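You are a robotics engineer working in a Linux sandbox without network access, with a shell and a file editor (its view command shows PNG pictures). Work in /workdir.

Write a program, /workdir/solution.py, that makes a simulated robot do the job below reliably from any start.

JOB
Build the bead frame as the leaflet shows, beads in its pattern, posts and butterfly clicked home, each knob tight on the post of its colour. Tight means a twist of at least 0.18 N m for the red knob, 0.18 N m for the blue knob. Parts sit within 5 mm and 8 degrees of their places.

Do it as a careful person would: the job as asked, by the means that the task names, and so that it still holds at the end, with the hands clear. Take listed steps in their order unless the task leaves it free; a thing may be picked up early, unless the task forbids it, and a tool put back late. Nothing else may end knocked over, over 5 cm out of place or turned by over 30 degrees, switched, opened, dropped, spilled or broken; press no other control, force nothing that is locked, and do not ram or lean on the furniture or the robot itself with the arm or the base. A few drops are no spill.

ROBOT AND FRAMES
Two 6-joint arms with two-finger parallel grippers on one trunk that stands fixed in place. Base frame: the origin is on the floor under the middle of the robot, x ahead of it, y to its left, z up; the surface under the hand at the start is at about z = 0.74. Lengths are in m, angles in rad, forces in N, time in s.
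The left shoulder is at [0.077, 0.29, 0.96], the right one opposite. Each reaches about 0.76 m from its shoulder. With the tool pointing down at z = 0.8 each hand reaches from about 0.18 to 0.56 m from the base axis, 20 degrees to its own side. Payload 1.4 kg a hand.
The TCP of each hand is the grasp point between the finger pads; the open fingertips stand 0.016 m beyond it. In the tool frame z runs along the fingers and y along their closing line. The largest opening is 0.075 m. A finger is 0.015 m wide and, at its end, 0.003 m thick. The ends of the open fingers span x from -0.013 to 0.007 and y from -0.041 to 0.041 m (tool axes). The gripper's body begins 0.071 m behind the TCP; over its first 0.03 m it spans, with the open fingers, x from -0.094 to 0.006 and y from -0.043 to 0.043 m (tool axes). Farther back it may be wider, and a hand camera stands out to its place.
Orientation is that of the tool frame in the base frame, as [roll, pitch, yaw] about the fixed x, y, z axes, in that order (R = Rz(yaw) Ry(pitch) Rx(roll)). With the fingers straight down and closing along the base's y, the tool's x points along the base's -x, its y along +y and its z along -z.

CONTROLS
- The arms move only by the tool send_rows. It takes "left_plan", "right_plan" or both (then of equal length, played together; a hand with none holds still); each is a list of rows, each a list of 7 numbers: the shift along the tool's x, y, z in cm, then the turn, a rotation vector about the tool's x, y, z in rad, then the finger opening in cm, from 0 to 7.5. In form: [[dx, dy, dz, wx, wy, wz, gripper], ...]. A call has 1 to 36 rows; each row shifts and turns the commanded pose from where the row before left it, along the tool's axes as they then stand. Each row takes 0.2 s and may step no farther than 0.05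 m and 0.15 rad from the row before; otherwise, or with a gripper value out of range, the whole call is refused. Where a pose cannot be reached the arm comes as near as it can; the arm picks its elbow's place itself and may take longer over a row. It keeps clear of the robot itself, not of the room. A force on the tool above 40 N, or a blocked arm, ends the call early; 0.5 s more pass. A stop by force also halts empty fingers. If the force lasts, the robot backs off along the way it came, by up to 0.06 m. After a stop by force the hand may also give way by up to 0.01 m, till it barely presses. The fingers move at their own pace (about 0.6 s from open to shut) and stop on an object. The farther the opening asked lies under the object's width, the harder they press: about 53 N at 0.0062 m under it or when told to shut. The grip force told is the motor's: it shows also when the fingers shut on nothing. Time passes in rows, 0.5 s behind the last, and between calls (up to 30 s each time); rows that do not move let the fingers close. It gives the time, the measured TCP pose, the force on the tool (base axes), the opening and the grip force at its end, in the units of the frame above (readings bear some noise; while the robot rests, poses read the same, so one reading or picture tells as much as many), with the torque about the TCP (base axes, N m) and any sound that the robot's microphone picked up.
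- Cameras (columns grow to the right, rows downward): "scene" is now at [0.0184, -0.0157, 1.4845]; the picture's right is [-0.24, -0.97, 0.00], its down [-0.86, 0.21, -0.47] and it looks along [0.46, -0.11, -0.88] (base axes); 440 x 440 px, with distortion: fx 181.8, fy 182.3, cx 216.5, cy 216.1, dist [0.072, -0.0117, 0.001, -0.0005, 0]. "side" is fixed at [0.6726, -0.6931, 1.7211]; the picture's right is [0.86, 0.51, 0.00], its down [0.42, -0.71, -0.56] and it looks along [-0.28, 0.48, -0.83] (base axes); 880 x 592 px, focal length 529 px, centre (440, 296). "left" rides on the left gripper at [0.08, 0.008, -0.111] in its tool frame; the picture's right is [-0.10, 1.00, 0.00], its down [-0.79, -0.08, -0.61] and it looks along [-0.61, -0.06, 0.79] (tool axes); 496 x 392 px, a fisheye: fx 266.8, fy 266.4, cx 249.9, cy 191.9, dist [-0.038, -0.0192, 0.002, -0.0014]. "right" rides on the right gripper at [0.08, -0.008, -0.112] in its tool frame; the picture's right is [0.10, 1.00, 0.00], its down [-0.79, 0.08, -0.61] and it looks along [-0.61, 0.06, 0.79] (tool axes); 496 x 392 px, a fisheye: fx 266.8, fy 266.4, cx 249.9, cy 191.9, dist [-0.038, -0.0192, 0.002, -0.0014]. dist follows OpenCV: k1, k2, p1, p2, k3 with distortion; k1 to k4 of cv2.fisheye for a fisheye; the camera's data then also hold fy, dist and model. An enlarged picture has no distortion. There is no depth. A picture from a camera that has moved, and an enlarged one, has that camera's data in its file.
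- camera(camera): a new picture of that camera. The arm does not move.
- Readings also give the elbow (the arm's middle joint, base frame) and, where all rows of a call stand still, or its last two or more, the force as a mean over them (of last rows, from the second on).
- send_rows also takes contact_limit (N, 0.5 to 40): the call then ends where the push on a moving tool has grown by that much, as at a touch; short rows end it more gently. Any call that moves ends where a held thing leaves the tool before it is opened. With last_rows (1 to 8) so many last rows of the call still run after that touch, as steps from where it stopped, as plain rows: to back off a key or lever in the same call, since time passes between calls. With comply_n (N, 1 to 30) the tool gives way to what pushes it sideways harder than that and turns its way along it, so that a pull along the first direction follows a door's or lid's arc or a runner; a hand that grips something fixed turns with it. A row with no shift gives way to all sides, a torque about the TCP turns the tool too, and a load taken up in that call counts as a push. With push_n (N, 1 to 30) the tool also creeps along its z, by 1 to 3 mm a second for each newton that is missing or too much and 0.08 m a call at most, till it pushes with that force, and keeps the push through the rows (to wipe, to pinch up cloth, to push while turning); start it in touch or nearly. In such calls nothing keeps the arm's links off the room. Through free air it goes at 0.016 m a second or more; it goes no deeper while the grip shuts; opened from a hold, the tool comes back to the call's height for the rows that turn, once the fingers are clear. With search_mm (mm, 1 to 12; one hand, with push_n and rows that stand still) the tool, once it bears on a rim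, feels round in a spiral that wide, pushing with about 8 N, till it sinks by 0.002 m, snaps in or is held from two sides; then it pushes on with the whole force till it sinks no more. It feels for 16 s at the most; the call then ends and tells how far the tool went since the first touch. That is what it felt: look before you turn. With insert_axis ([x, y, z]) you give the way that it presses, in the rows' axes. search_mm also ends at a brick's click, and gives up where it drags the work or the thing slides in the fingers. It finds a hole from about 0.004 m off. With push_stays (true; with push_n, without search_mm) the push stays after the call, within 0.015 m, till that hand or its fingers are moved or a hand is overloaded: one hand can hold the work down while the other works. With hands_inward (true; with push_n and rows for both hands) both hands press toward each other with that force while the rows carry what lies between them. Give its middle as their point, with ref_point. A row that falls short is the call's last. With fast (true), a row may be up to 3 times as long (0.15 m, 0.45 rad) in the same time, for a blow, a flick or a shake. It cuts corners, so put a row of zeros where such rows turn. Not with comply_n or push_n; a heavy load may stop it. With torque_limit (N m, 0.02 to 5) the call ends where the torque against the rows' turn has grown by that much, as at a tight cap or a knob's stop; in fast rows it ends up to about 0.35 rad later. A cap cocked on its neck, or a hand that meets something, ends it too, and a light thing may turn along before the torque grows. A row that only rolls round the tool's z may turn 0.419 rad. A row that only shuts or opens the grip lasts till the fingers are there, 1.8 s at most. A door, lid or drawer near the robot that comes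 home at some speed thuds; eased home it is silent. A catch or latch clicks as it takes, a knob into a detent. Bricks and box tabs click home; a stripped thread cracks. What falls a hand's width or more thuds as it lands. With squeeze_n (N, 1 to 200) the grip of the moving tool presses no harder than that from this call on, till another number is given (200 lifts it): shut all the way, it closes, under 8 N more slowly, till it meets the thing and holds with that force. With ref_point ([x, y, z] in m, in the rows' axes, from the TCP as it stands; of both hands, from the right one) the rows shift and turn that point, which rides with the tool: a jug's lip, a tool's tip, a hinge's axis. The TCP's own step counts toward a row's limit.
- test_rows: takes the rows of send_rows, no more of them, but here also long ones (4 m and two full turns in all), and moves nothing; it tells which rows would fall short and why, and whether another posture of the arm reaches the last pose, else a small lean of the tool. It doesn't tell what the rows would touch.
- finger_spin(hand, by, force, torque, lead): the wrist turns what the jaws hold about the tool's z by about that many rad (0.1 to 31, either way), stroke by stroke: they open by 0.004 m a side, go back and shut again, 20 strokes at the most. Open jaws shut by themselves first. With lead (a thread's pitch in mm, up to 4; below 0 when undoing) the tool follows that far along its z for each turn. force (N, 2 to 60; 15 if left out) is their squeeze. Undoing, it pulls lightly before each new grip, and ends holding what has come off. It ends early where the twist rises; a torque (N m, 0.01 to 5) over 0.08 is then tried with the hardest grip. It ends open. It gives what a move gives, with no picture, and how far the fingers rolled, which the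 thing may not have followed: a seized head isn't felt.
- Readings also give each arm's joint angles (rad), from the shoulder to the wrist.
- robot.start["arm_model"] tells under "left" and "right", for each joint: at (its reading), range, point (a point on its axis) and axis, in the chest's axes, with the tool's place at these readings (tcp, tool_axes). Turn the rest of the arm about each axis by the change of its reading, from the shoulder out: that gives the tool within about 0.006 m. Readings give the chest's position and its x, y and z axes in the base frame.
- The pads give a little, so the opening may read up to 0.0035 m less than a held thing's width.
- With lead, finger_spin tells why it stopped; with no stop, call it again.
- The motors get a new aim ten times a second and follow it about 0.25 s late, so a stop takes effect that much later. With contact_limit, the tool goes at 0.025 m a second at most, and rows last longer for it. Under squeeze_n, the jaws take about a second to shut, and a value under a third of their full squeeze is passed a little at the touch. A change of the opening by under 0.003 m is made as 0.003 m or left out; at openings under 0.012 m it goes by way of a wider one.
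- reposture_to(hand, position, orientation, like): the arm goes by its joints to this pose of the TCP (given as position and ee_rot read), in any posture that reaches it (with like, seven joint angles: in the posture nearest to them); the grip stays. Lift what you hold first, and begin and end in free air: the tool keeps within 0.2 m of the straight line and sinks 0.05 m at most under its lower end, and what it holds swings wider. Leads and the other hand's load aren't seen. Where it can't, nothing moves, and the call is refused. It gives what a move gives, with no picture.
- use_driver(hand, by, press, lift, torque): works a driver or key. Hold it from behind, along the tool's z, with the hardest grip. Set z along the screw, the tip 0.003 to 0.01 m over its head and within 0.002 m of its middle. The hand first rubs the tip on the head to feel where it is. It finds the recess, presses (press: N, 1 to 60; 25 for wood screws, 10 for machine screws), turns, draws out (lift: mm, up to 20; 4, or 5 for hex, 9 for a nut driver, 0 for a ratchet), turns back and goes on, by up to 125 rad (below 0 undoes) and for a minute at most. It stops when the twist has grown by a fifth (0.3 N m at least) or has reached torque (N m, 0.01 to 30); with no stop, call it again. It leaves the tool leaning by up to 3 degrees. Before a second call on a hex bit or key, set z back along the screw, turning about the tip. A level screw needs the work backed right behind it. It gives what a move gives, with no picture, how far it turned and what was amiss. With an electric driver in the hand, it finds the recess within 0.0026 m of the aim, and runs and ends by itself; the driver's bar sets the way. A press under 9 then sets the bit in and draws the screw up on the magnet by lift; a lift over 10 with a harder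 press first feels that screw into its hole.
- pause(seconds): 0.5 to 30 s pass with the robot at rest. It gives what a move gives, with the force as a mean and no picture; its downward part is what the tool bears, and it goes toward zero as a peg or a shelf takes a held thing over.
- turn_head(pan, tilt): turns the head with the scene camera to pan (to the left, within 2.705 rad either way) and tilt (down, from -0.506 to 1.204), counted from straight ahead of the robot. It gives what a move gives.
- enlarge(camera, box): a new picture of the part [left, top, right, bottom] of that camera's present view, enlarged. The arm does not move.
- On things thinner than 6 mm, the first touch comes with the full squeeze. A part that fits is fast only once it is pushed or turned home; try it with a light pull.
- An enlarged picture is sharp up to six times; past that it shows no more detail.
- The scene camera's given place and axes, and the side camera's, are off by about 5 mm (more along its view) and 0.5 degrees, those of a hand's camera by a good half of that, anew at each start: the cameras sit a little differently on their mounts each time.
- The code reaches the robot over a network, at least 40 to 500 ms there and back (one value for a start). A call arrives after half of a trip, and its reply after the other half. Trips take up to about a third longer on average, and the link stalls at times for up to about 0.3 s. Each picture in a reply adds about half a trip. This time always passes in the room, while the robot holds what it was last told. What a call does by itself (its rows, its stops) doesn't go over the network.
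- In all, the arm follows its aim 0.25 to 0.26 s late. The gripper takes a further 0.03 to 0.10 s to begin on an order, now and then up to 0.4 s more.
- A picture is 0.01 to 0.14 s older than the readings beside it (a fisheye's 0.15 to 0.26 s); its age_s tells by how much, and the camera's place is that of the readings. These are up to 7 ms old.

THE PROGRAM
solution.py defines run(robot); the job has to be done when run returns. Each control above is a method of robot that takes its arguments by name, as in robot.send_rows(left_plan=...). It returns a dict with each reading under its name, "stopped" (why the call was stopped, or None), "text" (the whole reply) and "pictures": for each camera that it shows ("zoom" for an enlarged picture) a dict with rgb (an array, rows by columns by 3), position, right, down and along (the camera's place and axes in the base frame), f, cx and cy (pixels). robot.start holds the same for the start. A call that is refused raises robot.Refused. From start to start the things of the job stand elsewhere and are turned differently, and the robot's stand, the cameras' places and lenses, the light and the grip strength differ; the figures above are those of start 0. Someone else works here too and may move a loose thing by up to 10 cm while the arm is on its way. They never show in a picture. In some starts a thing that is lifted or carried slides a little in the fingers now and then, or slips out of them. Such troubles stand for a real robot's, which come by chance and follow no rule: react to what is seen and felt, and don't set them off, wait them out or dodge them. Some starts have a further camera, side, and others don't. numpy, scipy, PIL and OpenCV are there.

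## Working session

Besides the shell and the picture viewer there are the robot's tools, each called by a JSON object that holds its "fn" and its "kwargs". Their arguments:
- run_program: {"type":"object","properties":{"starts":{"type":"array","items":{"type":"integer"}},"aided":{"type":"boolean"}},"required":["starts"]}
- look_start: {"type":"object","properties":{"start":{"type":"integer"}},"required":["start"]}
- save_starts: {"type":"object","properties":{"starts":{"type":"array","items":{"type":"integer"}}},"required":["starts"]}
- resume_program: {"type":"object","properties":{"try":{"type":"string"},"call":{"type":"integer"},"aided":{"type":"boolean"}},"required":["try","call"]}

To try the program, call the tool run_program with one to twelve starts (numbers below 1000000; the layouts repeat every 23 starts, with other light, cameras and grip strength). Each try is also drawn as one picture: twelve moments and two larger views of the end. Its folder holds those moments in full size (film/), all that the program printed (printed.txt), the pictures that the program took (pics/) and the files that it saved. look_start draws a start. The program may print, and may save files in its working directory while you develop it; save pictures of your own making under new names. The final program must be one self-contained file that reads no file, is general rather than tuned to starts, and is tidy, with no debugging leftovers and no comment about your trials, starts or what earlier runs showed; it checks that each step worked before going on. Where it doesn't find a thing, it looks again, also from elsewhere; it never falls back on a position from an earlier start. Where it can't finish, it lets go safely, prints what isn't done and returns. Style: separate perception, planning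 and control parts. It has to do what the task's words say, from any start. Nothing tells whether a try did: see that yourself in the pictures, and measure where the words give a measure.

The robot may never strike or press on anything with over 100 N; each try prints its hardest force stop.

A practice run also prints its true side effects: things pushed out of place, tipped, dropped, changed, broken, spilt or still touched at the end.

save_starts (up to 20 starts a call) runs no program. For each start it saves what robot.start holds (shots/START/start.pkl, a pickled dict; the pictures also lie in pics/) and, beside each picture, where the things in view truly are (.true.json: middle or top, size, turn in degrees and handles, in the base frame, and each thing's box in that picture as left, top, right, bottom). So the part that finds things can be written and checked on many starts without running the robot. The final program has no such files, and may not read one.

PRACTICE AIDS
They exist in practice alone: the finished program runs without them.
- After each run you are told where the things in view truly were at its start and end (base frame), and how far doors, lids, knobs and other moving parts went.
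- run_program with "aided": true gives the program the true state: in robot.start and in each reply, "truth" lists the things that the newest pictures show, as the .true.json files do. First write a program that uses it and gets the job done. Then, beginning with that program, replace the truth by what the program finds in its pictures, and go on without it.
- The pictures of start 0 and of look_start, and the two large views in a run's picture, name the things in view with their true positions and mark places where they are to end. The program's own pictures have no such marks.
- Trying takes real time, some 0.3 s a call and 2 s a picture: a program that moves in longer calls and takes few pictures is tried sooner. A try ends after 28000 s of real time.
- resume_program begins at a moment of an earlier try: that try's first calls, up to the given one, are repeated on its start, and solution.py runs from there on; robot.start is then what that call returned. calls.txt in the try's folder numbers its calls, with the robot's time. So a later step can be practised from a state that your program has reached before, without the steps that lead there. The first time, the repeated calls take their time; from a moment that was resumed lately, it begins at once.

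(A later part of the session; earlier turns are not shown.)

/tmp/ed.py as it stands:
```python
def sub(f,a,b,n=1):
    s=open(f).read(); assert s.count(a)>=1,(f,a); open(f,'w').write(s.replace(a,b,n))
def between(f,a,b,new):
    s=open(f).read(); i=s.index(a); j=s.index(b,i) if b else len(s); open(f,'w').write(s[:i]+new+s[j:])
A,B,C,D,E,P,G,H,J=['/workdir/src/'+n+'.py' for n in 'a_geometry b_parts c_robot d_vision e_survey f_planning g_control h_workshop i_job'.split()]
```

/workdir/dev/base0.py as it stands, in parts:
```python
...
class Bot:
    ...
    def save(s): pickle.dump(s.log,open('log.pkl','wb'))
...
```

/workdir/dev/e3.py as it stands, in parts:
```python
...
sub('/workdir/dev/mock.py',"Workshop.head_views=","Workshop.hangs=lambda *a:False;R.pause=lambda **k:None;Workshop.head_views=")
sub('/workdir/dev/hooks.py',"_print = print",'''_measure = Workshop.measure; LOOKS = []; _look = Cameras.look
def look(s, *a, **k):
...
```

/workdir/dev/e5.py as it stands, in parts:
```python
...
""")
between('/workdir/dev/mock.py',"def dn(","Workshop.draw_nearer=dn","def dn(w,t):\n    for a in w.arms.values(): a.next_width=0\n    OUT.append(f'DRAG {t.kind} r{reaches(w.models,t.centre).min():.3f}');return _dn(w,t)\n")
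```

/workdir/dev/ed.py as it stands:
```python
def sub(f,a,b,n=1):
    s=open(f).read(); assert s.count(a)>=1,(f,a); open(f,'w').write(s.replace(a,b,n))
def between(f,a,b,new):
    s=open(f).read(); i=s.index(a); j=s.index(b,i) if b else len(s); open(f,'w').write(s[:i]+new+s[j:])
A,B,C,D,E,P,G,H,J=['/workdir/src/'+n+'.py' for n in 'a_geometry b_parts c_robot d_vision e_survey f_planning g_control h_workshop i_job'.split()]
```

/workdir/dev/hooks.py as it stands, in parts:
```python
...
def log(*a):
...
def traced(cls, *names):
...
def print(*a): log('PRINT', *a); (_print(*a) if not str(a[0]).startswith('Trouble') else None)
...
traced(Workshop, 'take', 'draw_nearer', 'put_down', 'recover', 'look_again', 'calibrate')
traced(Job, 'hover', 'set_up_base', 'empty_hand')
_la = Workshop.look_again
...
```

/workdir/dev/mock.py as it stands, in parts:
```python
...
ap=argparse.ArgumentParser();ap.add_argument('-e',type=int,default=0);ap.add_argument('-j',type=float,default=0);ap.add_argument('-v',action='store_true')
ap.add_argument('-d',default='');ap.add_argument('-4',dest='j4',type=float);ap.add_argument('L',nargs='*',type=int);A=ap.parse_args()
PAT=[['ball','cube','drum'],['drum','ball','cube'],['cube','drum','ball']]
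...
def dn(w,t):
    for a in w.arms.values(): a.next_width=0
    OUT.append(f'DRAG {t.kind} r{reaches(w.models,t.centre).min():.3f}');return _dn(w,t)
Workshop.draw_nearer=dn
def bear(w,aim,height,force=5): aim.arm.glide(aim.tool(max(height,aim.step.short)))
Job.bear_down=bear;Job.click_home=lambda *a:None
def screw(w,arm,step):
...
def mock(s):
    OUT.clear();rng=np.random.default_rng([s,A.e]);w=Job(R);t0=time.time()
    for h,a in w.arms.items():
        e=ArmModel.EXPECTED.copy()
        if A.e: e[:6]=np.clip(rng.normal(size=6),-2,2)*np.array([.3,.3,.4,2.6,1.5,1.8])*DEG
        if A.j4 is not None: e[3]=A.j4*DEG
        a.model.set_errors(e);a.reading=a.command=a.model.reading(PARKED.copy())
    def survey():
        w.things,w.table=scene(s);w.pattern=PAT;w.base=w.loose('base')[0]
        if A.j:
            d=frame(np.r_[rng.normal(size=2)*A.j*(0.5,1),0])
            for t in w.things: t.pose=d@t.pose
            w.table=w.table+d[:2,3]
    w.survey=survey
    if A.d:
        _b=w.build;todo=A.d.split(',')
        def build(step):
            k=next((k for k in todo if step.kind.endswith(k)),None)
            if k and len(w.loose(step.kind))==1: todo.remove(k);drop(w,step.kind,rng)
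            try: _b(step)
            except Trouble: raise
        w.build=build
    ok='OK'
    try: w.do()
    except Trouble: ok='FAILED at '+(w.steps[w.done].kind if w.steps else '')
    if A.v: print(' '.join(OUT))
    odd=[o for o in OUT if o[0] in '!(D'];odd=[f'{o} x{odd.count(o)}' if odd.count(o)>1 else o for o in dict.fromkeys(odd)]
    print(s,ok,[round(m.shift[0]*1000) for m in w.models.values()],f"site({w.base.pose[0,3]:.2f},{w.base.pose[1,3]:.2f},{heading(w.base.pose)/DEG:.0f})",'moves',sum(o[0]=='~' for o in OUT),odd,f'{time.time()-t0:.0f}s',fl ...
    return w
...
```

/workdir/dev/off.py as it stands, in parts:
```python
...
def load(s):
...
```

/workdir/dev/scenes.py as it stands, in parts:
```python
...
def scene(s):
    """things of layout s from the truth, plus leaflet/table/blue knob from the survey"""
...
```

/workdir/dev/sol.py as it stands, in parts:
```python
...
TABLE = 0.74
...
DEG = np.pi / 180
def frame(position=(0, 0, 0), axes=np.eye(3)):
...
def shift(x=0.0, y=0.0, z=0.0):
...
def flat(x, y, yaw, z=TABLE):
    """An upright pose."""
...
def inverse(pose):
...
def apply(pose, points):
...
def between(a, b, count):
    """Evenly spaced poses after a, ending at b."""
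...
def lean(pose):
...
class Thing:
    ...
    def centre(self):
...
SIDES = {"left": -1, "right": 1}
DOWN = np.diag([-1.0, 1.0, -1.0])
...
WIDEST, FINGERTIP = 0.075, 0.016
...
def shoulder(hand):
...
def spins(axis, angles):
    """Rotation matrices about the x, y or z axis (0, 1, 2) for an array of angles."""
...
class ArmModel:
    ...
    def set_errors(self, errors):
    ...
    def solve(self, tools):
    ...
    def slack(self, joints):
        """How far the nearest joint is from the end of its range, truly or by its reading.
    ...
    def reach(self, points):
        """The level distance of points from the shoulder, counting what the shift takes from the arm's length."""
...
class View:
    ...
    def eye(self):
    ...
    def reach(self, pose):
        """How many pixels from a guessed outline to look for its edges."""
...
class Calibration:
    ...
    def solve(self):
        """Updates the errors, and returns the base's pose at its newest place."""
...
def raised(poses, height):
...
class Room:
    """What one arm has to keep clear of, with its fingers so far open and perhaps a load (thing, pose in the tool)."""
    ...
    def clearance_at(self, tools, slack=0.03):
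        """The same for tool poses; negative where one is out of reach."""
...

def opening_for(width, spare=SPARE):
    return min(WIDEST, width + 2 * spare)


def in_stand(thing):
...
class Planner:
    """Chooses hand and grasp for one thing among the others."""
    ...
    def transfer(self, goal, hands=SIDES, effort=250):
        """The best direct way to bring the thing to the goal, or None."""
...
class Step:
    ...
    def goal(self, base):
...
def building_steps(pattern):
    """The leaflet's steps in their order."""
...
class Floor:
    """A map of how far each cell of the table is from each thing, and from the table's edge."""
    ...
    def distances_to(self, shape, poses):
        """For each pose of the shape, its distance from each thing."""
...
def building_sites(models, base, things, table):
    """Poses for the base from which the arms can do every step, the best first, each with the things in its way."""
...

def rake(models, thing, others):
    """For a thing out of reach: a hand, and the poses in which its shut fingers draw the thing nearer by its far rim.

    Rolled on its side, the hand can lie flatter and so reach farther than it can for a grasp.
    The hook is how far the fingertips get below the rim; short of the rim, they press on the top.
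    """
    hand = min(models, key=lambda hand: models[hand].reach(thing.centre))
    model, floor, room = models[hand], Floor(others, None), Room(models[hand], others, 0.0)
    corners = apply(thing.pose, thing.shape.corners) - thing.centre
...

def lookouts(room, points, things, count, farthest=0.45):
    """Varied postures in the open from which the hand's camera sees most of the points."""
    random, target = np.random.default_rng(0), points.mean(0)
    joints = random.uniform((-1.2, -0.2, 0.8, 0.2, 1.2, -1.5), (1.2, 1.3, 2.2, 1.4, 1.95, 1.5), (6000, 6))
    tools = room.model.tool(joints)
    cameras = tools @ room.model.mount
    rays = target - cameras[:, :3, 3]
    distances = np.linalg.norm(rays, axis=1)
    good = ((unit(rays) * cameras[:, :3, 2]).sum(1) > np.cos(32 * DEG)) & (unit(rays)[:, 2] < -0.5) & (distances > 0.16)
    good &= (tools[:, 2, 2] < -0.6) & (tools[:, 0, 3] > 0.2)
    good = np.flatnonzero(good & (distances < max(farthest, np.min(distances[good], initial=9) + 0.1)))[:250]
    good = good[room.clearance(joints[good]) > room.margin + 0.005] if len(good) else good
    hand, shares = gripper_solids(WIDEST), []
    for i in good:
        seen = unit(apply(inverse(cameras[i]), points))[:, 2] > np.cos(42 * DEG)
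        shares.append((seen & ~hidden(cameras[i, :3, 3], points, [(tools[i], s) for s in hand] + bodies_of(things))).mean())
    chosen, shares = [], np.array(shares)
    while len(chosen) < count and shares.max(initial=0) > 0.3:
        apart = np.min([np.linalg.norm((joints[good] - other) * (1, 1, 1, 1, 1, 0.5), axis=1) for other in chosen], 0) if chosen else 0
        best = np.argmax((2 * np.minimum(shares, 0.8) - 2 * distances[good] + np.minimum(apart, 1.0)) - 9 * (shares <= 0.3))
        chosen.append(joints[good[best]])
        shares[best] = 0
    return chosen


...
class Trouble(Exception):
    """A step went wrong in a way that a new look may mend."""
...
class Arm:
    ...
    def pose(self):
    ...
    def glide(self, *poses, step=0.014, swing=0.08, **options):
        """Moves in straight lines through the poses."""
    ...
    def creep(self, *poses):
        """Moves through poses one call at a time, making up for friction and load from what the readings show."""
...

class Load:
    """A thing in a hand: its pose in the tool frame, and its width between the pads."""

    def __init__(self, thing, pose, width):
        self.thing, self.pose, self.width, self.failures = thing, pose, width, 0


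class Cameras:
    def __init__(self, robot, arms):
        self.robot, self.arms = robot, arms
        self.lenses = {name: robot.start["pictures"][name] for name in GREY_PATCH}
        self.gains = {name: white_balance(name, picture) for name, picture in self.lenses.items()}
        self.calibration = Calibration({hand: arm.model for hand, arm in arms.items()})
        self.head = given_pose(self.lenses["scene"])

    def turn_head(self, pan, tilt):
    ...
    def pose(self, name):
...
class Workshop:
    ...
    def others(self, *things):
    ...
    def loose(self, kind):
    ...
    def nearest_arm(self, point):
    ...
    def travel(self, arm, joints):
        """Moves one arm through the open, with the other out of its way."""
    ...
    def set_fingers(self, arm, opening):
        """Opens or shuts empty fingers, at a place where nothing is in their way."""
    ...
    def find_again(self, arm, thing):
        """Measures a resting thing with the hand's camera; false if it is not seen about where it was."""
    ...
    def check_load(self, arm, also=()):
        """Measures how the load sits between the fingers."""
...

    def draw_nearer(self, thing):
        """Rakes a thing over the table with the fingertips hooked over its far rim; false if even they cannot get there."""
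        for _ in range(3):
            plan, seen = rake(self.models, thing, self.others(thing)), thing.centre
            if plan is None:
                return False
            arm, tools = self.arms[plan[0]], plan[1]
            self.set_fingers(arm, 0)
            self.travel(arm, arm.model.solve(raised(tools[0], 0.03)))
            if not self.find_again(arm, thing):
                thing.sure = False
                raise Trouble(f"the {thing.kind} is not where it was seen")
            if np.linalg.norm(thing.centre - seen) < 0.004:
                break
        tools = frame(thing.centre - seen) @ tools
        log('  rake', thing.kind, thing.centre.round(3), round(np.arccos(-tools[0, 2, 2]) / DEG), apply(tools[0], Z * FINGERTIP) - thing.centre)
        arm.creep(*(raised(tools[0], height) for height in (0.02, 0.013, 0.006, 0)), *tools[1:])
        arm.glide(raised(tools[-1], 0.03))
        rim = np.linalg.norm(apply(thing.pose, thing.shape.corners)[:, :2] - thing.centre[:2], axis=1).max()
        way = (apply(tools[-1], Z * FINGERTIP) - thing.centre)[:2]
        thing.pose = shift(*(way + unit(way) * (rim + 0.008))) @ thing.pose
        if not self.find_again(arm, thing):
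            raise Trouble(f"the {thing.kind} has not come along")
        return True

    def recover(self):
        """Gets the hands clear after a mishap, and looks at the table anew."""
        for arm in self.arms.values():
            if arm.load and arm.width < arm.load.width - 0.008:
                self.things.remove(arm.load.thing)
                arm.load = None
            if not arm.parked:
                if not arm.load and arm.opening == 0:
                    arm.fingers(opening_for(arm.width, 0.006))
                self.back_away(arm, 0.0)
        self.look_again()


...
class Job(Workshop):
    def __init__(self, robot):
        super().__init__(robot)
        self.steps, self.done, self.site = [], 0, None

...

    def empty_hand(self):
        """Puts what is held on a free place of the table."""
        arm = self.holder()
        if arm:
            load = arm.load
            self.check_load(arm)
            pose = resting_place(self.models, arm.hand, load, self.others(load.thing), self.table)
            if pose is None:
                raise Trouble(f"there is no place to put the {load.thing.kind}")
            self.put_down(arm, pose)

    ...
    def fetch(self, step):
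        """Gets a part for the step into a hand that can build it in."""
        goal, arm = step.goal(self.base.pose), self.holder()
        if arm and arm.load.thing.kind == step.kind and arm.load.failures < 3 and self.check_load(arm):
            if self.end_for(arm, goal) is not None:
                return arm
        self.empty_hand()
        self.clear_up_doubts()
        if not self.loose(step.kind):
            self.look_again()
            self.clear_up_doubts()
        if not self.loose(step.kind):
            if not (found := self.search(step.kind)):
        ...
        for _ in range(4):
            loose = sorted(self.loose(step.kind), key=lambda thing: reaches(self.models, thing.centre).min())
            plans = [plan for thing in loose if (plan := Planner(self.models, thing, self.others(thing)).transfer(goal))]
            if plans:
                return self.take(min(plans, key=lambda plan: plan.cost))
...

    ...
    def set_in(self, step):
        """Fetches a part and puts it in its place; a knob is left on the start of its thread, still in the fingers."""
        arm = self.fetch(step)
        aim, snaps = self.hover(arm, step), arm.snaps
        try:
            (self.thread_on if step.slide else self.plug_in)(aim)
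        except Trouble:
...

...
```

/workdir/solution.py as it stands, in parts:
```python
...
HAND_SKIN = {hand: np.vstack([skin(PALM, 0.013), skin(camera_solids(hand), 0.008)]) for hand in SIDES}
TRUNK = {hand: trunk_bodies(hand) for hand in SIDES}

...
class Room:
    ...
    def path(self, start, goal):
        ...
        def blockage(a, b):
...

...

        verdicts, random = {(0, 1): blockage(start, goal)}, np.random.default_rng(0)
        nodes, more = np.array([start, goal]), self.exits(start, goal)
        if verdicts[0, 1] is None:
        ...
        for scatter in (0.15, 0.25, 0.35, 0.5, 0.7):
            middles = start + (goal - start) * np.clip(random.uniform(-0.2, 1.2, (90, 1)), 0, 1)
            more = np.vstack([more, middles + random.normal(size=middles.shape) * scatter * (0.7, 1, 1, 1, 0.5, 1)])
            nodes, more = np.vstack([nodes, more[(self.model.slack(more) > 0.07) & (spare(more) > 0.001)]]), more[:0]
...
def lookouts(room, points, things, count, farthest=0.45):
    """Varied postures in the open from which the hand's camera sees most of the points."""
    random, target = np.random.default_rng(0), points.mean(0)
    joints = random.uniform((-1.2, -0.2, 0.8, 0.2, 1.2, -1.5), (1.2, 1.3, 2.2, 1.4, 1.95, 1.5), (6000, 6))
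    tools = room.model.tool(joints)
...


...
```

```bash
cd /workdir/dev && sed -i 's/Job.click_home=lambda \*a:None/Job.click_home=Workshop.make_sure=lambda *a:True;Job.reclaim=lambda *a:None/' mock.py && cat t31.py; ls ../runs/040_start130/t*_top.jpg | head -3; cat > t37.py <<'E'
from scenes import *
for s in range(23):
    T,table=scene(s);o=[]
    for t in T:
        r=min(np.linalg.norm((t.centre-shoulder(h))[:2]) for h in SIDES)
        if r>.645 and t.kind not in('leaflet','stand'):
            h=min(SIDES,key=lambda h:np.linalg.norm((t.centre-shoulder(h))[:2]))
            o.append(f"{t.kind} {h[0]} r{r:.3f} {t.centre[:2].round(2)} | rods {[round(float(np.linalg.norm((x.centre-shoulder(h))[:2])),2) for x in T if x.kind=='rod']} posts {[round(float(np.linalg.norm((x.centre-shoulder(h))[:2])),2) for x in T if 'post' in x.kind]}")
    if o: print(s,*o,sep='\n   ')
E
PYTHONPATH=.:$PYTHONPATH python3 t37.py
```

```text
from ck import *
w=ck('/workdir/runs/040_start130/ck1190.pkl');t=w.loose('blue knob')[0];m=w.models['right']
print(t.centre,m.reach(t.centre),m.errors[:6]/DEG,m.shift)
for o in w.others(t):
    if np.linalg.norm(o.centre-t.centre)<.3: print(o.kind,o.centre.round(3),round(heading(o.pose)/DEG))
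room=Room(m,w.others(t),0.0);corners=apply(t.pose,t.shape.corners)-t.centre;az=np.arctan2(*(t.centre-shoulder('right'))[1::-1])
for hook in (0.009,0.003,0):
  for roll in (90,-90,0):
    o=[]
    for slant in np.arange(44,80,4)*DEG:
        outward,slope=flat(0,0,az)[:3,0],83*DEG-slant
        rim=corners[np.argmax(corners@(outward*np.sin(slope)+Z*np.cos(slope)))]
        start=t.centre+outward*(rim@outward+hook/np.tan(slope))+Z*(rim[2]+0.003-max(hook,0.005))
        tool=frame(start,spins(2,az)@spins(1,-slant)@DOWN@spins(2,roll*DEG))@shift(z=-FINGERTIP)
        j=m.solve(tool[None]);o.append(f'{slant/DEG:.0f}:{m.slack(j)[0]:.2f}/{room.clearance(j)[0]*1000:.0f}')
    print(hook,roll,*o)
../runs/040_start130/t0074_top.jpg
../runs/040_start130/t0211_top.jpg
../runs/040_start130/t0333_top.jpg
1
   drum l r0.699 [0.76 0.27] | rods [0.53, 0.54, 0.56] posts [0.88, 0.92]
3
   rod l r0.668 [0.73 0.27] | rods [0.61, 0.64, 0.67] posts [0.77, 0.8]
4
   drum l r0.700 [0.76 0.37] | rods [0.49, 0.48, 0.48] posts [0.76, 0.81]
5
   red knob r r0.658 [ 0.7  -0.45] | rods [0.69, 0.65, 0.61] posts [0.48, 0.53]
8
   cube r r0.655 [ 0.66 -0.04] | rods [0.51, 0.48, 0.45] posts [0.52, 0.57]
   drum l r0.661 [0.67 0.05] | rods [0.5, 0.55, 0.59] posts [1.03, 1.09]
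9
   cube l r0.710 [0.75 0.15] | rods [0.51, 0.53, 0.55] posts [0.86, 0.92]
11
   drum l r0.677 [0.74 0.28] | rods [0.52, 0.51, 0.52] posts [0.82, 0.88]
   red knob r r0.719 [ 0.77 -0.42] | rods [0.79, 0.74, 0.69] posts [0.43, 0.47]
12
   ball l r0.673 [0.73 0.2 ] | rods [0.53, 0.55, 0.57] posts [0.87, 0.91]
14
   blue knob r r0.651 [ 0.7  -0.42] | rods [0.82, 0.76, 0.7] posts [0.46, 0.47]
15
   blue knob r r0.691 [ 0.74 -0.39] | rods [0.83, 0.78, 0.72] posts [0.52, 0.52]
17
   drum l r0.695 [0.75 0.21] | rods [0.53, 0.55, 0.57] posts [0.86, 0.89]
19
   cube l r0.657 [0.7  0.16] | rods [0.51, 0.5, 0.5] posts [0.82, 0.85]
```

```bash
cd /workdir/dev && OMP_NUM_THREADS=1 PYTHONPATH=.:$PYTHONPATH python3 t31.py; cat /tmp/sva.txt | head -30; python3 -c "
import pickle,numpy as np
e=pickle.load(open('/tmp/errs.pkl','rb'));print(type(e),list(e.items())[:2] if hasattr(e,'items') else e[:2])"; python3 -c "
from PIL import Image
im=Image.open('../runs/040_start130/t0211_top.jpg');print(im.size);im.resize((im.size[0]*2//3,im.size[1]*2//3)).save('/tmp/m1.png')"
```

```text
[ 0.7447 -0.3989  0.7505] 0.71992940990068 [ 0.5267 -0.1705 -0.1892 -3.3577  2.2504 -1.9209] [-0.0133  0.0059  0.0016]
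leaflet [ 0.758 -0.128  0.871] 11
butterfly [ 0.568 -0.474  0.788] 87
stand [ 0.572 -0.409  0.755] 87
0.009 90 44:-0.17/-8 48:-0.48/-11 52:-1.04/-8 56:-0.75/-6 60:-0.45/-5 64:-0.40/-10 68:-0.63/-19 72:-0.88/-22 76:-0.17/-25
0.009 -90 44:-0.17/-41 48:-0.48/-41 52:-1.04/-41 56:-0.66/-42 60:-0.39/-42 64:-0.36/-41 68:-0.56/-41 72:-0.88/-41 76:-0.17/-40
0.009 0 44:-0.17/-3 48:-0.17/-8 52:-0.17/-9 56:-0.17/-5 60:-0.71/-13 64:-1.00/-23 68:-1.04/-34 72:-0.68/-44 76:-0.17/-50
0.003 90 44:-0.17/-7 48:-1.07/-3 52:-0.43/1 56:-0.12/5 60:0.03/-3 64:0.12/-12 68:0.15/-20 72:0.11/-26 76:-0.08/-26
0.003 -90 44:-0.17/-40 48:-1.07/-42 52:-0.38/-42 56:-0.09/-40 60:0.06/-41 64:0.14/-38 68:0.17/-36 72:0.13/-35 76:-0.05/-39
0.003 0 44:-0.17/-3 48:-0.17/-6 52:-0.17/-5 56:-0.97/-12 60:-0.51/-9 64:-0.15/-19 68:0.00/-30 72:0.06/-40 76:-0.03/-49
0 90 44:-0.61/-5 48:-1.03/1 52:-0.22/6 56:0.03/3 60:0.17/-7 64:0.26/-17 68:0.32/-26 72:0.35/-31 76:0.35/-30
0 -90 44:-0.61/-41 48:-0.85/-42 52:-0.18/-40 56:0.06/-38 60:0.20/-35 64:0.29/-30 68:0.34/-25 72:0.37/-23 76:0.37/-22
0 0 44:-0.17/-3 48:-0.17/-6 52:-0.48/-5 56:-1.08/-12 60:-0.19/-12 64:0.07/-19 68:0.22/-30 72:0.32/-40 76:0.38/-49
1 [] 11s
<class 'dict'> [(48, {'left': array([ 1.64314547e-04, -4.67787959e-04, -5.92331581e-03, -1.83682618e-02,
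        1.08142032e-02, -1.25779972e-02,  6.30851002e-04,  1.56341275e-03,
        4.99867612e-03,  1.66802426e-03, -5.49096395e-04,  4.42379152e-04,
       -2.99530239e-06,  3.85329653e-03,  4.54553746e-04, -1.65889521e-04,
        8.33187817e-04, -3.07233388e-04,  6.10869811e-03, -8.48745197e-03]), 'right': array([ 1.14289089e-03,  2.72847183e-03, -5.09727506e-03,  3.25187790e-02,
        2.15856524e-02,  9.52375277e-03,  6.42368713e-04,  2.48796205e-03,
        7.37017924e-03,  2.44598789e-03,  1.74401640e-03,  3.40264882e-04,
       -2.24157716e-03, -6.00971112e-03, -6.35252605e-04, -7.86789053e-06,
       -6.65901661e-04, -2.79098824e-03, -4.39632763e-04, -6.81299524e-03])}), (49, {'left': array([ 6.37429272e-03, -9.41226185e-04, -7.07393333e-03, -6.29362409e-02,
        9.10128211e-03,  2.44697767e-02,  3.95264218e-04,  8.25851151e-04,
        5.54463440e-03,  2.87834618e-03, -9.91510029e-04, -1.98389528e-03,
        6.13388698e-03,  5.46693992e-03, -1.23145328e-05,  5.05911463e-04,
       -1.11130161e-03,  6.19939099e-04,  1.26886367e-03, -9.63418126e-05]), 'right': array([-0.00048523, -0.00575273, -0.00407236, -0.09492366,  0.00701122,
       -0.05440704,  0.00051422,  0.00084283,  0.00325665, -0.00157603,
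        0.00054148,  0.00290072,  0.00526965,  0.000965  , -0.00027757,
        0.00051993,  0.00166693, -0.0006828 , -0.00920969, -0.00243655])})]
(1566, 825)
```

View /tmp/m1.png

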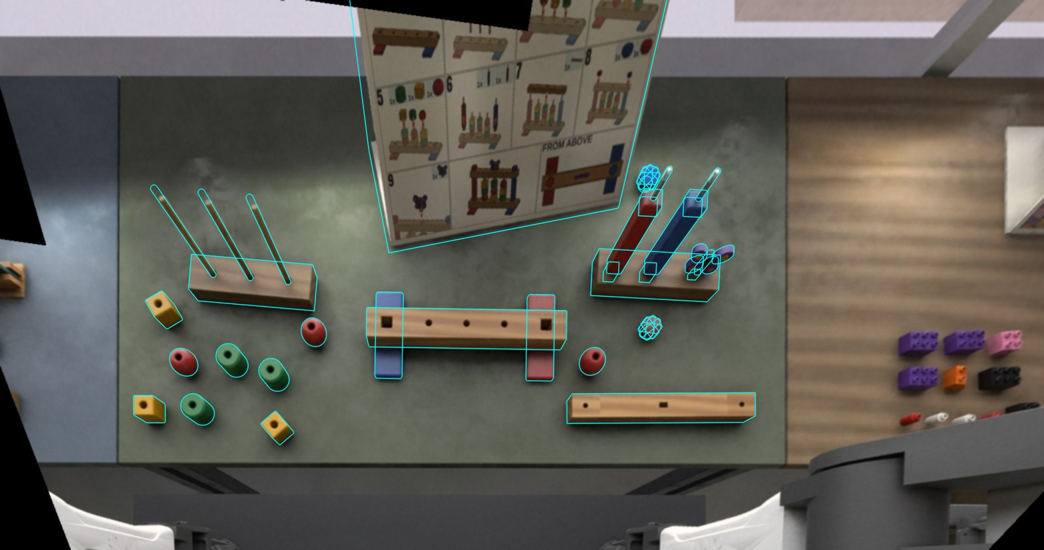

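```bash
cd /workdir/dev && python3 - <<'E'
from ed import *
between(P,"def rake(models","def lookouts",'''def finger_strokes(thing, length, azimuth, hooks):
    """Costs and tool poses with which shut fingers draw the thing nearer by its far rim.

    Rolled on its side, the hand can lie flatter and so reach farther than it can for a grasp.
    The hook is how far the fingertips get below the rim; short of the rim, they press on the top.
    """
    corners, outward = apply(thing.pose, thing.shape.corners) - thing.centre, flat(0, 0, azimuth)[:3, 0]
    steps = np.linspace(0, length + 0.005, 7)
    for hook, slant, roll in itertools.product(hooks, np.arange(44, 70, 3) * DEG, np.array([90, -90, 105, -105, 75, -75]) * DEG):
        slope = 83 * DEG - slant
        rim = corners[np.argmax(corners @ (outward * np.sin(slope) + Z * np.cos(slope)))]
        start = thing.centre + outward * (rim @ outward + hook / np.tan(slope)) + Z * (rim[2] + 0.003 - max(hook, 0.005))
        tools = np.tile(np.eye(4), (len(steps), 1, 1))
        tools[:, :3, :3] = spins(2, azimuth) @ spins(1, 1.5 * steps - slant) @ DOWN @ spins(2, roll)
        tools[:, :3, 3] = start - np.outer(steps, outward)
        yield slant ** 2 - 200 * hook + 3 * abs(np.cos(roll)), tools @ shift(z=-FINGERTIP)


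def stick_strokes(thing, length, azimuth, load):
    """Costs and tool poses with which the foot of a tall load, leaning outward, draws the thing nearer."""
    far = (apply(inverse(flat(*thing.centre[:2], azimuth)) @ thing.pose, thing.shape.corners)).max(0)
    axis = load.pose[:3, 2] * np.sign(load.pose[2, 2])
    for tilt in np.arange(0, 41, 5) * DEG:
        tool = frame(axes=spins(1, -np.arctan2(axis[0], axis[2]) - tilt) @ DOWN)
        points = apply(tool @ load.pose, np.vstack([load.thing.shape.skin, load.thing.shape.corners]))
        points, tool = points + Z * (lift := 0.006 - points[:, 2].min()), raised(tool, lift)
        foot = points[points[:, 2] < far[2] + 0.004]
        tool = shift(far[0] + 0.008 - foot[:, 0].min(), -(foot[:, 1].min() + foot[:, 1].max()) / 2) @ tool
        yield 3 * abs(tilt - 0.3), np.array([flat(*thing.centre[:2], azimuth) @ shift(-step) @ tool
                                             for step in np.linspace(0, length + 0.008, 7)])


def rake(model, thing, others, load=None, hooks=(0.009, 0.006, 0.003, 0.0, -0.002, -0.004)):
    """The tool poses and the way by which a hand, empty or with a tall load, draws a far thing nearer; or None."""
    floor, options = Floor(others, None), []
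    room = Room(model, others, load.width, (load.thing, load.pose)) if load else Room(model, others, 0.0)
    for length, swerve in itertools.product((0.08, 0.06, 0.04), np.array([0, 12, -12, 24, -24]) * DEG):
        azimuth = np.arctan2(*(thing.centre - shoulder(model.hand))[1::-1]) + swerve
        way = -length * flat(0, 0, azimuth)[:3, 0]
        if floor.distances_to(thing.shape, np.array([frame(way * share) @ thing.pose for share in (0.5, 0.75, 1)])).min() > 0.010:
            strokes = stick_strokes(thing, length, azimuth, load) if load else finger_strokes(thing, length, azimuth, hooks)
            options += [(cost - 25 * length + abs(swerve), tools, way) for cost, tools in strokes]
    for _, tools, way in sorted(options, key=lambda option: option[0]):
        if model.slack(model.solve(tools)).min() > (0.2 if load else 0.06) and all(
                room.clearance_at(some).min() > 0.005 for some in (tools[::6], tools[1:6], raised(tools[::6], 0.03))):
            return tools, way
    return None


def beyond_fingers(model, thing, others):
    """Whether a small thing lies so far off that even fingertips cannot hook it, once the rods and posts are gone."""
    low = [other for other in others if not other.shape.tall or other.kind == "leaflet"]
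    return thing.shape.radius < 0.05 and model.reach(thing.centre) > 0.67 and not rake(model, thing, low, hooks=(0.005,))


def errand(models, hand, stick, thing, others, goal):
    """A transfer of a tall part to its goal by a grasp that lets it rake the far thing nearer on the way; or None."""
    for slant in np.array([20, 30, 40, 50]) * DEG:
        planner = Planner(models, stick, others + [thing])
        tools = stick.pose @ planner.grasps
        planner.costs[(tools[:, 2, 0] > -np.sin(slant - 0.02)) | (tools[:, 2, 3] < TABLE + 0.11)] = np.inf
        plan = planner.transfer(goal, [hand])
        if plan and rake(models[hand], thing, others, Load(stick, inverse(plan.grasp), plan.width)):
            return plan
    return None


''')
s=open(G).read(); i=s.index("class Load:"); j=s.index("class Cameras:"); load=s[i:j]; open(G,'w').write(s[:i]+s[j:])
sub(P,"def opening_for(",load+"def opening_for(")
between(H,"    def draw_nearer","    def recover",'''    def draw_nearer(self, thing):
        """Rakes a far thing over the table with the fingertips or a tall load; false if they cannot get there."""
        arm = self.nearest_arm(thing.centre)
        for _ in range(3):
            plan, seen = rake(arm.model, thing, self.others(thing, arm.load and arm.load.thing), arm.load), thing.centre
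            if plan is None:
                return False
            tools, way = plan
            if not arm.load:
                self.set_fingers(arm, 0)
            self.travel(arm, arm.model.solve(raised(tools[0], 0.03)))
            if not self.find_again(arm, thing):
                thing.sure = False
                raise Trouble(f"the {thing.kind} is not where it was seen")
            if np.linalg.norm(thing.centre - seen) < 0.004:
                break
        tools = frame(thing.centre - seen) @ tools
        log('  rake', thing.kind, thing.centre.round(3), round(np.arccos(-tools[0, 2, 2]) / DEG), apply(tools[0], Z * FINGERTIP) - thing.centre, way)
        arm.creep(*(raised(tools[0], height) for height in (0.02, 0.013, 0.006, 0)), *tools[1:])
        arm.glide(raised(tools[-1], 0.03))
        thing.pose = frame(way) @ thing.pose
        if not self.find_again(arm, thing):
            raise Trouble(f"the {thing.kind} has not come along")
        return True

''')
sub(J,'''            plans = [plan for thing in loose if (plan := Planner(self.models, thing, self.others(thing)).transfer(goal))]
''','''            plans = [plan for stick in loose if stick.shape.tall for thing in self.far_things() if (plan := errand(
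                self.models, self.nearest_arm(thing.centre).hand, stick, thing, self.others(stick, thing), goal))]
            plans = plans or [plan for thing in loose if (plan := Planner(self.models, thing, self.others(thing)).transfer(goal))]
''')
sub(J,'''    def empty_hand(self):''','''    def far_things(self):
        """The parts that only a rod or a post in the hand can rake nearer."""
        return [thing for thing in self.things if thing.seat is None and not in_stand(thing) and self.errands
                and beyond_fingers(self.nearest_arm(thing.centre).model, thing, self.others(thing))]

    def run_errands(self, arm):
        """Rakes such parts nearer, as long as the hand has a tall part for it."""
        while far := [thing for thing in self.far_things() if self.nearest_arm(thing.centre) is arm]:
            self.errands -= 1
            self.check_load(arm)
            if not self.draw_nearer(far[0]):
                self.errands += 1
                return

    def empty_hand(self):''')
sub(J,'''        arm = self.fetch(step)
''','''        arm = self.fetch(step)
        if arm.load.thing.shape.tall:
            self.run_errands(arm)
''')
sub(J,"self.steps, self.done, self.site = [], 0, None","self.steps, self.done, self.site, self.errands = [], 0, None, 6")
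E
cd .. && ./build.sh -n; cd dev; cat > t38.py <<'E'
from scenes import *
import sol
ERR=pickle.load(open('/tmp/errs.pkl','rb'));START=pickle.load(open('/workdir/shots/0/start.pkl','rb'))
class R: start=START
for L in [int(a) for a in sys.argv[1:]] or (1,4,9,11,12,15,17):
    w=Job(R);w.things,w.table=scene(L);s=[k for k in ERR if k%23==L]
    if s:
        for h,m in w.models.items(): m.set_errors(ERR[s[-1]][h])
    w.base=w.loose('base')[0];w.base.pose=building_sites(w.models,w.base,w.things,w.table)[0][0]
    steps=building_steps([['ball']*3]*3)
    for t in w.things:
        m=w.nearest_arm(t.centre).model
        if t.shape.radius<.05 and m.reach(t.centre)>.67:
            t0=time.time();low=[o for o in w.others(t) if not o.shape.tall or o.kind=='leaflet']
            hook=next((h for h in (.009,.005,.003,0) if rake(m,t,low,hooks=(h,))),None)
            o=[]
            for kind,gone in (('rod',0),('rod',2),('red post',3),('blue post',4)):
                tall=[x for k in ('rod','red post','blue post') for x in w.loose(k)];stick=tall[gone];others=[x for x in w.others(t,stick) if x not in tall[:gone]]
                p=errand(w.models,m.hand,stick,t,others,next(s for s in steps if s.kind==kind).goal(w.base.pose))
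                if p:
                    T,way=rake(m,t,others,Load(stick,inverse(p.grasp),p.width));sp=T[0]@inverse(p.grasp)
                    o.append(f"{kind}{gone}: grasp {np.arccos(-(stick.pose@p.grasp)[2,2])/DEG:.0f} slant {np.arccos(-T[0,2,2])/DEG:.0f} lean {lean(sp)/DEG:.0f} way {np.linalg.norm(way):.2f}")
            print(L,s[-1:],t.kind,round(float(m.reach(t.centre)),3),'hook',hook,o,f'{time.time()-t0:.0f}s',flush=True)
E
OMP_NUM_THREADS=1 PYTHONPATH=.:$PYTHONPATH python3 t38.py; cat /tmp/sva.txt
```

```text
1 [116] drum 0.699 hook 0.009 ['rod0: grasp 20 slant 55 lean 35 way 0.08', 'rod2: grasp 30 slant 55 lean 25 way 0.08'] 1s
4 [119] drum 0.701 hook 0.009 ['rod0: grasp 20 slant 55 lean 35 way 0.08', 'rod2: grasp 20 slant 55 lean 35 way 0.08'] 1s
9 [124] cube 0.731 hook 0.003 ['rod0: grasp 30 slant 70 lean 40 way 0.08', 'rod2: grasp 30 slant 65 lean 35 way 0.08'] 2s
11 [126] drum 0.7 hook 0.009 ['rod0: grasp 25 slant 60 lean 35 way 0.08', 'rod2: grasp 25 slant 60 lean 35 way 0.08'] 1s
11 [126] red knob 0.724 hook 0.005 ['rod2: grasp 60 slant 75 lean 15 way 0.08', 'red post3: grasp 30 slant 60 lean 30 way 0.08', 'blue post4: grasp 20 slant 60 lean 40 way 0.08'] 1s
12 [127] ball 0.673 hook 0.009 ['rod0: grasp 20 slant 50 lean 30 way 0.08', 'rod2: grasp 30 slant 50 lean 20 way 0.08'] 1s
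15 [130] blue knob 0.719 hook None ['red post3: grasp 30 slant 60 lean 30 way 0.04', 'blue post4: grasp 30 slant 60 lean 30 way 0.08'] 5s
17 [132] drum 0.695 hook 0.009 ['rod0: grasp 20 slant 55 lean 35 way 0.08', 'rod2: grasp 30 slant 55 lean 25 way 0.08'] 1s
1 [] 11s
3 [] 11s
5 [] 13s
7 [] 11s
9 [] 11s
11 [] 7s
23 [] 7s
32 [] 8s
36 [] 8s
38 ['stand 0.58'] 8s
40 [] 9s
42 [] 7s
```

```bash
cd /workdir/dev && python3 - <<'E'
from ed import *
sub(P,'''    """The tool poses and the way by which a hand, empty or with a tall load, draws a far thing nearer; or None."""
    floor, options = Floor(others, None), []
''','''    """The tool's poses as a hand, empty or with a tall load, comes down and draws a far thing nearer, and the thing's way."""
    floor, options, above = Floor(others, None), [], 0.055 if load else 0.03
''')
sub(P,'''raised(tools[::6], 0.03))):
            return tools, way
''','''raised(tools[::6], above))):
            return np.array([raised(tools[0], above * share) for share in (1, 0.7, 0.4, 0.2)] + [*tools, raised(tools[-1], above)]), way
''')
sub(H,"self.travel(arm, arm.model.solve(raised(tools[0], 0.03)))\n            if not self.find_again(arm, thing):\n                thing.sure","self.travel(arm, arm.model.solve(tools[0]))\n            if not self.find_again(arm, thing):\n                thing.sure")
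sub(H,'''        arm.creep(*(raised(tools[0], height) for height in (0.02, 0.013, 0.006, 0)), *tools[1:])
        arm.glide(raised(tools[-1], 0.03))
''','''        arm.creep(*tools[1:])
''')
sub('/workdir/dev/mock.py',"        if A.j4 is not None","        if A.r: e=next((v[h] for k,v in list(pickle.load(open('/tmp/errs.pkl','rb')).items())[::-1] if k%23==s),e)\n        if A.j4 is not None")
sub('/workdir/dev/mock.py',"ap.add_argument('-d'","ap.add_argument('-r',action='store_true');ap.add_argument('-d'")
sub('/workdir/dev/mock.py',"    for a in w.arms.values(): a.next_width=0\n","    for a in w.arms.values(): a.next_width=a.next_width if a.load else 0\n")
E
cd .. && ./build.sh -n; cd dev; OMP_NUM_THREADS=1 PYTHONPATH=.:$PYTHONPATH python3 mock.py -r -v 9 15; tail -12 /tmp/sva.txt
```

```text
ball:L0 ~(0.34,0.36) ball:R0 ~(0.34,-0.60) drum:L0 ~(0.50,0.30) drum:R0 ~(0.44,-0.36) base:R0 ~(0.34,0.01) rod:L30 DRAG cube r0.731 rod:L25 rod:L30 ball:L10 cube:L15 drum:R10 drum:L10 ball:L15 cube:L25 cube:L50 drum:L15 ball:R10 post:R25 post:R15 rail:R20 knob:R0 ~(0.46,0.00) knob:L0 knob:R0 butt:R20
9 OK [-10, 8] site(0.34,0.01,-90) moves 6 ['DRAG cube r0.731'] 44s
ball:L0 ~(0.34,0.48) ball:R0 ~(0.42,-0.32) cube:L0 ~(0.42,0.42) cube:L0 ~(0.34,0.30) drum:L5 ~(0.46,0.26) base:R0 ~(0.33,0.04) rod:L20 rod:L20 (blind rod find_again) (blind rod find_again) (blind rod find_again) rod:L20 ball:R10 cube:L15 drum:L10 drum:L15 ball:L15 cube:L10 cube:L15 drum:L10 ball:L10 post:R30 DRAG blue knob r0.719 post:R30 (blind base sight) rail:R25 knob:R0 DRAG blue knob r0.680 knob:R40 ~(0.44,-0.02) knob:L0 butt:R30
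15 OK [-9, -13] site(0.33,0.04,90) moves 7 ['(blind rod find_again) x3', 'DRAG blue knob r0.719', '(blind base sight)', 'DRAG blue knob r0.680'] 69s
40 [] 9s
42 [] 7s
44 [] 7s
48 ['blue post off 23 dz 0'] 7s
59 [] 9s
66 ['blue knob off 20 dz 0'] 9s
74 ['blue post off 31 dz 0'] 9s
77 ['blue knob off 22 dz 0', 'blue post off 20 dz -0'] 8s
80 ['red knob off 21 dz 0', 'stand off 21 dz 0'] 8s
84 [] 7s
103 [] 9s
107 [] 9s
```

```bash
cd /workdir/dev && python3 - <<'E'
from ed import *
sub(P,"        verdicts, random = {(0, 1): blockage(start, goal)}, np.random.default_rng(0)\n","        verdicts = {(0, 1): blockage(start, goal)}\n")
sub(P,"np.clip(random.uniform(-0.2","np.clip(RANDOM.uniform(-0.2")
sub(P,"middles + random.normal(","middles + RANDOM.normal(")
sub(P,"    random, target = np.random.default_rng(0), points.mean(0)\n    joints = random.uniform(","    target = points.mean(0)\n    joints = RANDOM.uniform(")
sub(P,"TRUNK = {","RANDOM = np.random.default_rng(0)\nTRUNK = {")
sub('/workdir/dev/hooks.py',"traced(Job, 'hover', 'set_up_base', 'empty_hand')","traced(Job, 'hover', 'set_up_base', 'empty_hand', 'press_home', 'reclaim')\ntraced(Workshop, 'make_sure', 'search')")
E
cd .. && ./build.sh dev/hooks.py; python3 -m pyflakes solution.py 2>/dev/null | head
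```

```text
(no output)
```

{"fn": "run_program", "kwargs": {"starts": [147,153,139,150]}}

```text
start 147: the program ran to its end; ended at 1880 s after 1463 calls; force stops 0; side effects: none; picture: runs/041_start147/film.png
truly, at the start (base frame, m): frame base middle [0.533, -0.158, 0.762], turned -92.0 degrees; wooden rod middle [0.566, 0.207, 0.827], turned 176.0 degrees; wooden rod middle [0.562, 0.143, 0.827], turned 176.0 degrees; wooden rod middle [0.558, 0.078, 0.827], turned 176.0 degrees; ball bead middle [0.466, 0.215, 0.757], turned 95.0 degrees; ball bead middle [0.4, -0.011, 0.757], turned 23.0 degrees; ball bead middle [0.32, -0.087, 0.757], turned -142.0 degrees; cube bead middle [0.341, 0.242, 0.757], turned 69.0 degrees; cube bead middle [0.451, 0.099, 0.757], turned -60.0 degrees; cube bead middle [0.754, 0.15, 0.757], turned 131.0 degrees; drum bead middle [0.382, 0.177, 0.757], turned -179.0 degrees; drum bead middle [0.367, 0.099, 0.757], turned 168.0 degrees; drum bead middle [0.412, 0.322, 0.757], turned -15.0 degrees; top rail middle [0.351, -0.381, 0.754], turned -100.0 degrees; red post middle [0.469, -0.461, 0.843], turned -85.0 degrees; red knob middle [0.52, -0.394, 0.75], turned 86.0 degrees
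truly, at the end (base frame, m): frame base middle [0.342, 0.004, 0.762], turned -89.0 degrees; wooden rod middle [0.341, 0.068, 0.842], turned 56.0 degrees; wooden rod middle [0.342, 0.004, 0.842], turned -135.0 degrees; wooden rod middle [0.342, -0.06, 0.842], turned -131.0 degrees; ball bead middle [0.343, 0.005, 0.836], turned 102.0 degrees; ball bead middle [0.341, 0.067, 0.801], turned -7.0 degrees; ball bead middle [0.342, -0.059, 0.871], turned -66.0 degrees; cube bead middle [0.343, -0.061, 0.836], turned 1.0 degrees; cube bead middle [0.342, 0.004, 0.801], turned -89.0 degrees; cube bead middle [0.34, 0.069, 0.871], turned -179.0 degrees; drum bead middle [0.341, 0.067, 0.836], turned -27.0 degrees; drum bead middle [0.342, 0.005, 0.871], turned -146.0 degrees; drum bead middle [0.342, -0.061, 0.801], turned -166.0 degrees; top rail middle [0.342, 0.005, 0.926], turned 91.0 degrees; red post middle [0.34, 0.139, 0.858], turned 1.0 degrees; red knob middle [0.34, 0.139, 0.951], turned 89.0 degrees
The bead frame is built.

start 153: the program ran to its end; ended at 1298 s after 984 calls; force stops 0; side effects: none; picture: runs/041_start153/film.png
truly, at the start (base frame, m): frame base middle [0.47, -0.078, 0.762], turned 89.0 degrees; wooden rod middle [0.564, 0.359, 0.827], turned 175.0 degrees; wooden rod middle [0.558, 0.295, 0.827], turned 175.0 degrees; wooden rod middle [0.553, 0.23, 0.827], turned 175.0 degrees; ball bead middle [0.47, 0.188, 0.757], turned 16.0 degrees; ball bead middle [0.299, -0.141, 0.757], turned -154.0 degrees; ball bead middle [0.324, -0.059, 0.757], turned 122.0 degrees; cube bead middle [0.508, 0.451, 0.757], turned 29.0 degrees; cube bead middle [0.347, 0.05, 0.757], turned -146.0 degrees; cube bead middle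 [0.301, 0.251, 0.757], turned -139.0 degrees; drum bead middle [0.335, 0.391, 0.757], turned -103.0 degrees; drum bead middle [0.377, 0.14, 0.757], turned -17.0 degrees; drum bead middle [0.421, 0.331, 0.757], turned -60.0 degrees; top rail middle [0.339, -0.35, 0.754], turned -93.0 degrees; red post middle [0.576, -0.333, 0.843], turned -93.0 degrees; red knob middle [0.482, -0.404, 0.75], turned -30.0 degrees
truly, at the end (base frame, m): frame base middle [0.338, 0.004, 0.762], turned 90.0 degrees; wooden rod middle [0.339, 0.067, 0.842], turned -141.0 degrees; wooden rod middle [0.337, 0.003, 0.842], turned -133.0 degrees; wooden rod middle [0.339, -0.061, 0.842], turned -168.0 degrees; ball bead middle [0.337, 0.003, 0.836], turned 38.0 degrees; ball bead middle [0.338, -0.061, 0.801], turned 25.0 degrees; ball bead middle [0.338, 0.066, 0.871], turned 17.0 degrees; cube bead middle [0.338, 0.004, 0.801], turned -1.0 degrees; cube bead middle [0.339, 0.067, 0.836], turned -89.0 degrees; cube bead middle [0.34, -0.061, 0.871], turned -180.0 degrees; drum bead middle [0.338, -0.061, 0.836], turned 86.0 degrees; drum bead middle [0.338, 0.066, 0.801], turned 15.0 degrees; drum bead middle [0.336, 0.001, 0.871], turned -43.0 degrees; top rail middle [0.34, -0.421, 0.754], turned -90.0 degrees; red post middle [0.338, -0.131, 0.858], turned -90.0 degrees; red knob middle [0.482, -0.404, 0.75], turned -30.0 degrees
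Giving up: the same step has failed again and again.
Not built in: blue post, rail, red knob, blue knob, butterfly.

start 139: the program ran to its end; ended at 1887 s after 1340 calls; force stops 0; side effects: none; picture: runs/041_start139/film.png
truly, at the start (base frame, m): frame base middle [0.53, -0.114, 0.762], turned 82.0 degrees; wooden rod middle [0.591, 0.268, 0.827], turned -176.0 degrees; wooden rod middle [0.595, 0.203, 0.827], turned -176.0 degrees; wooden rod middle [0.599, 0.138, 0.827], turned -176.0 degrees; ball bead middle [0.501, 0.338, 0.757], turned -65.0 degrees; ball bead middle [0.511, 0.15, 0.757], turned 37.0 degrees; ball bead middle [0.316, 0.402, 0.757], turned 58.0 degrees; cube bead middle [0.309, 0.036, 0.757], turned 39.0 degrees; cube bead middle [0.327, 0.259, 0.757], turned -159.0 degrees; cube bead middle [0.307, 0.143, 0.757], turned -140.0 degrees; drum bead middle [0.333, -0.132, 0.757], turned 73.0 degrees; drum bead middle [0.758, 0.271, 0.757], turned 165.0 degrees; drum bead middle [0.405, 0.326, 0.757], turned 107.0 degrees; top rail middle [0.368, -0.516, 0.754], turned 78.0 degrees; red post middle [0.638, -0.368, 0.843], turned -108.0 degrees; red knob middle [0.375, -0.223, 0.75], turned -75.0 degrees
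truly, at the end (base frame, m): frame base middle [0.345, 0.014, 0.762], turned 89.0 degrees; wooden rod middle [0.344, -0.05, 0.842], turned 53.0 degrees; wooden rod middle [0.344, 0.014, 0.842], turned 70.0 degrees; wooden rod middle [0.345, 0.078, 0.842], turned 122.0 degrees; ball bead middle [0.344, 0.015, 0.836], turned -48.0 degrees; ball bead middle [0.343, -0.051, 0.801], turned 97.0 degrees; ball bead middle [0.345, 0.078, 0.871], turned 72.0 degrees; cube bead middle [0.344, -0.051, 0.871], turned -91.0 degrees; cube bead middle [0.346, 0.077, 0.836], turned 179.0 degrees; cube bead middle [0.344, 0.014, 0.801], turned 179.0 degrees; drum bead middle [0.343, -0.051, 0.836], turned 132.0 degrees; drum bead middle [0.344, 0.013, 0.871], turned -176.0 degrees; drum bead middle [0.345, 0.079, 0.801], turned 110.0 degrees; top rail middle [0.344, 0.013, 0.926], turned -91.0 degrees; red post middle [0.343, -0.121, 0.858], turned -91.0 degrees; red knob middle [0.343, -0.121, 0.951], turned 85.0 degrees
The bead frame is built.

start 150: the program ran to its end; ended at 1872 s after 1504 calls; force stops 0; side effects: none; picture: runs/041_start150/film.png
truly, at the start (base frame, m): frame base middle [0.437, -0.207, 0.762], turned 15.0 degrees; wooden rod middle [0.58, 0.185, 0.827], turned 180.0 degrees; wooden rod middle [0.58, 0.12, 0.827], turned 180.0 degrees; wooden rod middle [0.58, 0.055, 0.827], turned 180.0 degrees; ball bead middle [0.299, 0.271, 0.757], turned 118.0 degrees; ball bead middle [0.482, 0.024, 0.757], turned -126.0 degrees; ball bead middle [0.726, 0.202, 0.757], turned 31.0 degrees; cube bead middle [0.41, 0.138, 0.757], turned -124.0 degrees; cube bead middle [0.427, 0.223, 0.757], turned 11.0 degrees; cube bead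 middle [0.315, 0.092, 0.757], turned -54.0 degrees; drum bead middle [0.408, 0.051, 0.757], turned 156.0 degrees; drum bead middle [0.385, 0.295, 0.757], turned 108.0 degrees; drum bead middle [0.493, 0.282, 0.757], turned -111.0 degrees; top rail middle [0.364, -0.551, 0.754], turned -89.0 degrees; red post middle [0.591, -0.386, 0.843], turned -103.0 degrees; red knob middle [0.439, -0.535, 0.75], turned -18.0 degrees
truly, at the end (base frame, m): frame base middle [0.349, -0.027, 0.762], turned 95.0 degrees; wooden rod middle [0.354, -0.09, 0.842], turned -164.0 degrees; wooden rod middle [0.349, -0.027, 0.842], turned -158.0 degrees; wooden rod middle [0.344, 0.037, 0.842], turned -122.0 degrees; ball bead middle [0.355, -0.09, 0.801], turned 35.0 degrees; ball bead middle [0.349, -0.026, 0.836], turned -111.0 degrees; ball bead middle [0.344, 0.037, 0.871], turned -27.0 degrees; cube bead middle [0.349, -0.026, 0.801], turned -176.0 degrees; cube bead middle [0.344, 0.037, 0.836], turned 5.0 degrees; cube bead middle [0.354, -0.089, 0.871], turned -176.0 degrees; drum bead middle [0.354, -0.089, 0.836], turned -109.0 degrees; drum bead middle [0.344, 0.037, 0.801], turned 125.0 degrees; drum bead middle [0.35, -0.027, 0.871], turned 90.0 degrees; top rail middle [0.349, -0.027, 0.926], turned 95.0 degrees; red post middle [0.359, -0.161, 0.858], turned -85.0 degrees; red knob middle [0.359, -0.161, 0.951], turned -48.0 degrees
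The bead frame is built.
```

```bash
cd /workdir; for s in 147 139 150 153; do echo "== $s"; grep -h "PRINT\|rake\|made sure\|press_home\|reclaim\|LEARNED\|Trace\|Error\| search" runs/041_start$s/log.txt | grep -v "call send" | cut -c1-190; done
```

```text
== 147
[562 758s]   rake cube [0.754 0.15  0.759] 62 [ 0.0283 -0.      0.0455] [-0.08    0.0001 -0.    ]
[579 780s]   rake cube [0.716 0.151 0.759] 53 [ 0.0372 -0.0085  0.0403] [-0.078   0.0178 -0.    ]
[1463 1880s] PRINT The bead frame is built.
== 139
[435 645s] PRINT Trouble: the drum is not where it was seen.
[448 663s]   made sure drum 0 0 1.05 (2.3 -2.2 0.0 | 0.0 0.0 0.0)
[1340 1887s] PRINT The bead frame is built.
== 150
[1504 1872s] PRINT The bead frame is built.
== 153
[372 540s] LEARNED [ 2.631   1.261  -5.2182]
[801 1043s] PRINT Trouble: the red post sticks in its stand.
[813 1070s]   made sure butterfly 0 0 1.11 (1.7 -2.9 0.0 | 0.0 0.0 0.0)
[884 1146s] PRINT Trouble: the blue knob is not where it was seen.
[901 1175s] PRINT Trouble: the blue knob is not where it was seen.
[918 1199s] PRINT Trouble: the blue knob is not where it was seen.
[935 1225s] PRINT Trouble: the blue knob is not where it was seen.
[952 1251s] PRINT Trouble: the blue knob is not where it was seen.
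[969 1275s] PRINT Trouble: the blue knob is not where it was seen.
[969 1275s] PRINT Giving up: the same step has failed again and again.
[984 1298s] PRINT Not built in: blue post, rail, red knob, blue knob, butterfly.
```

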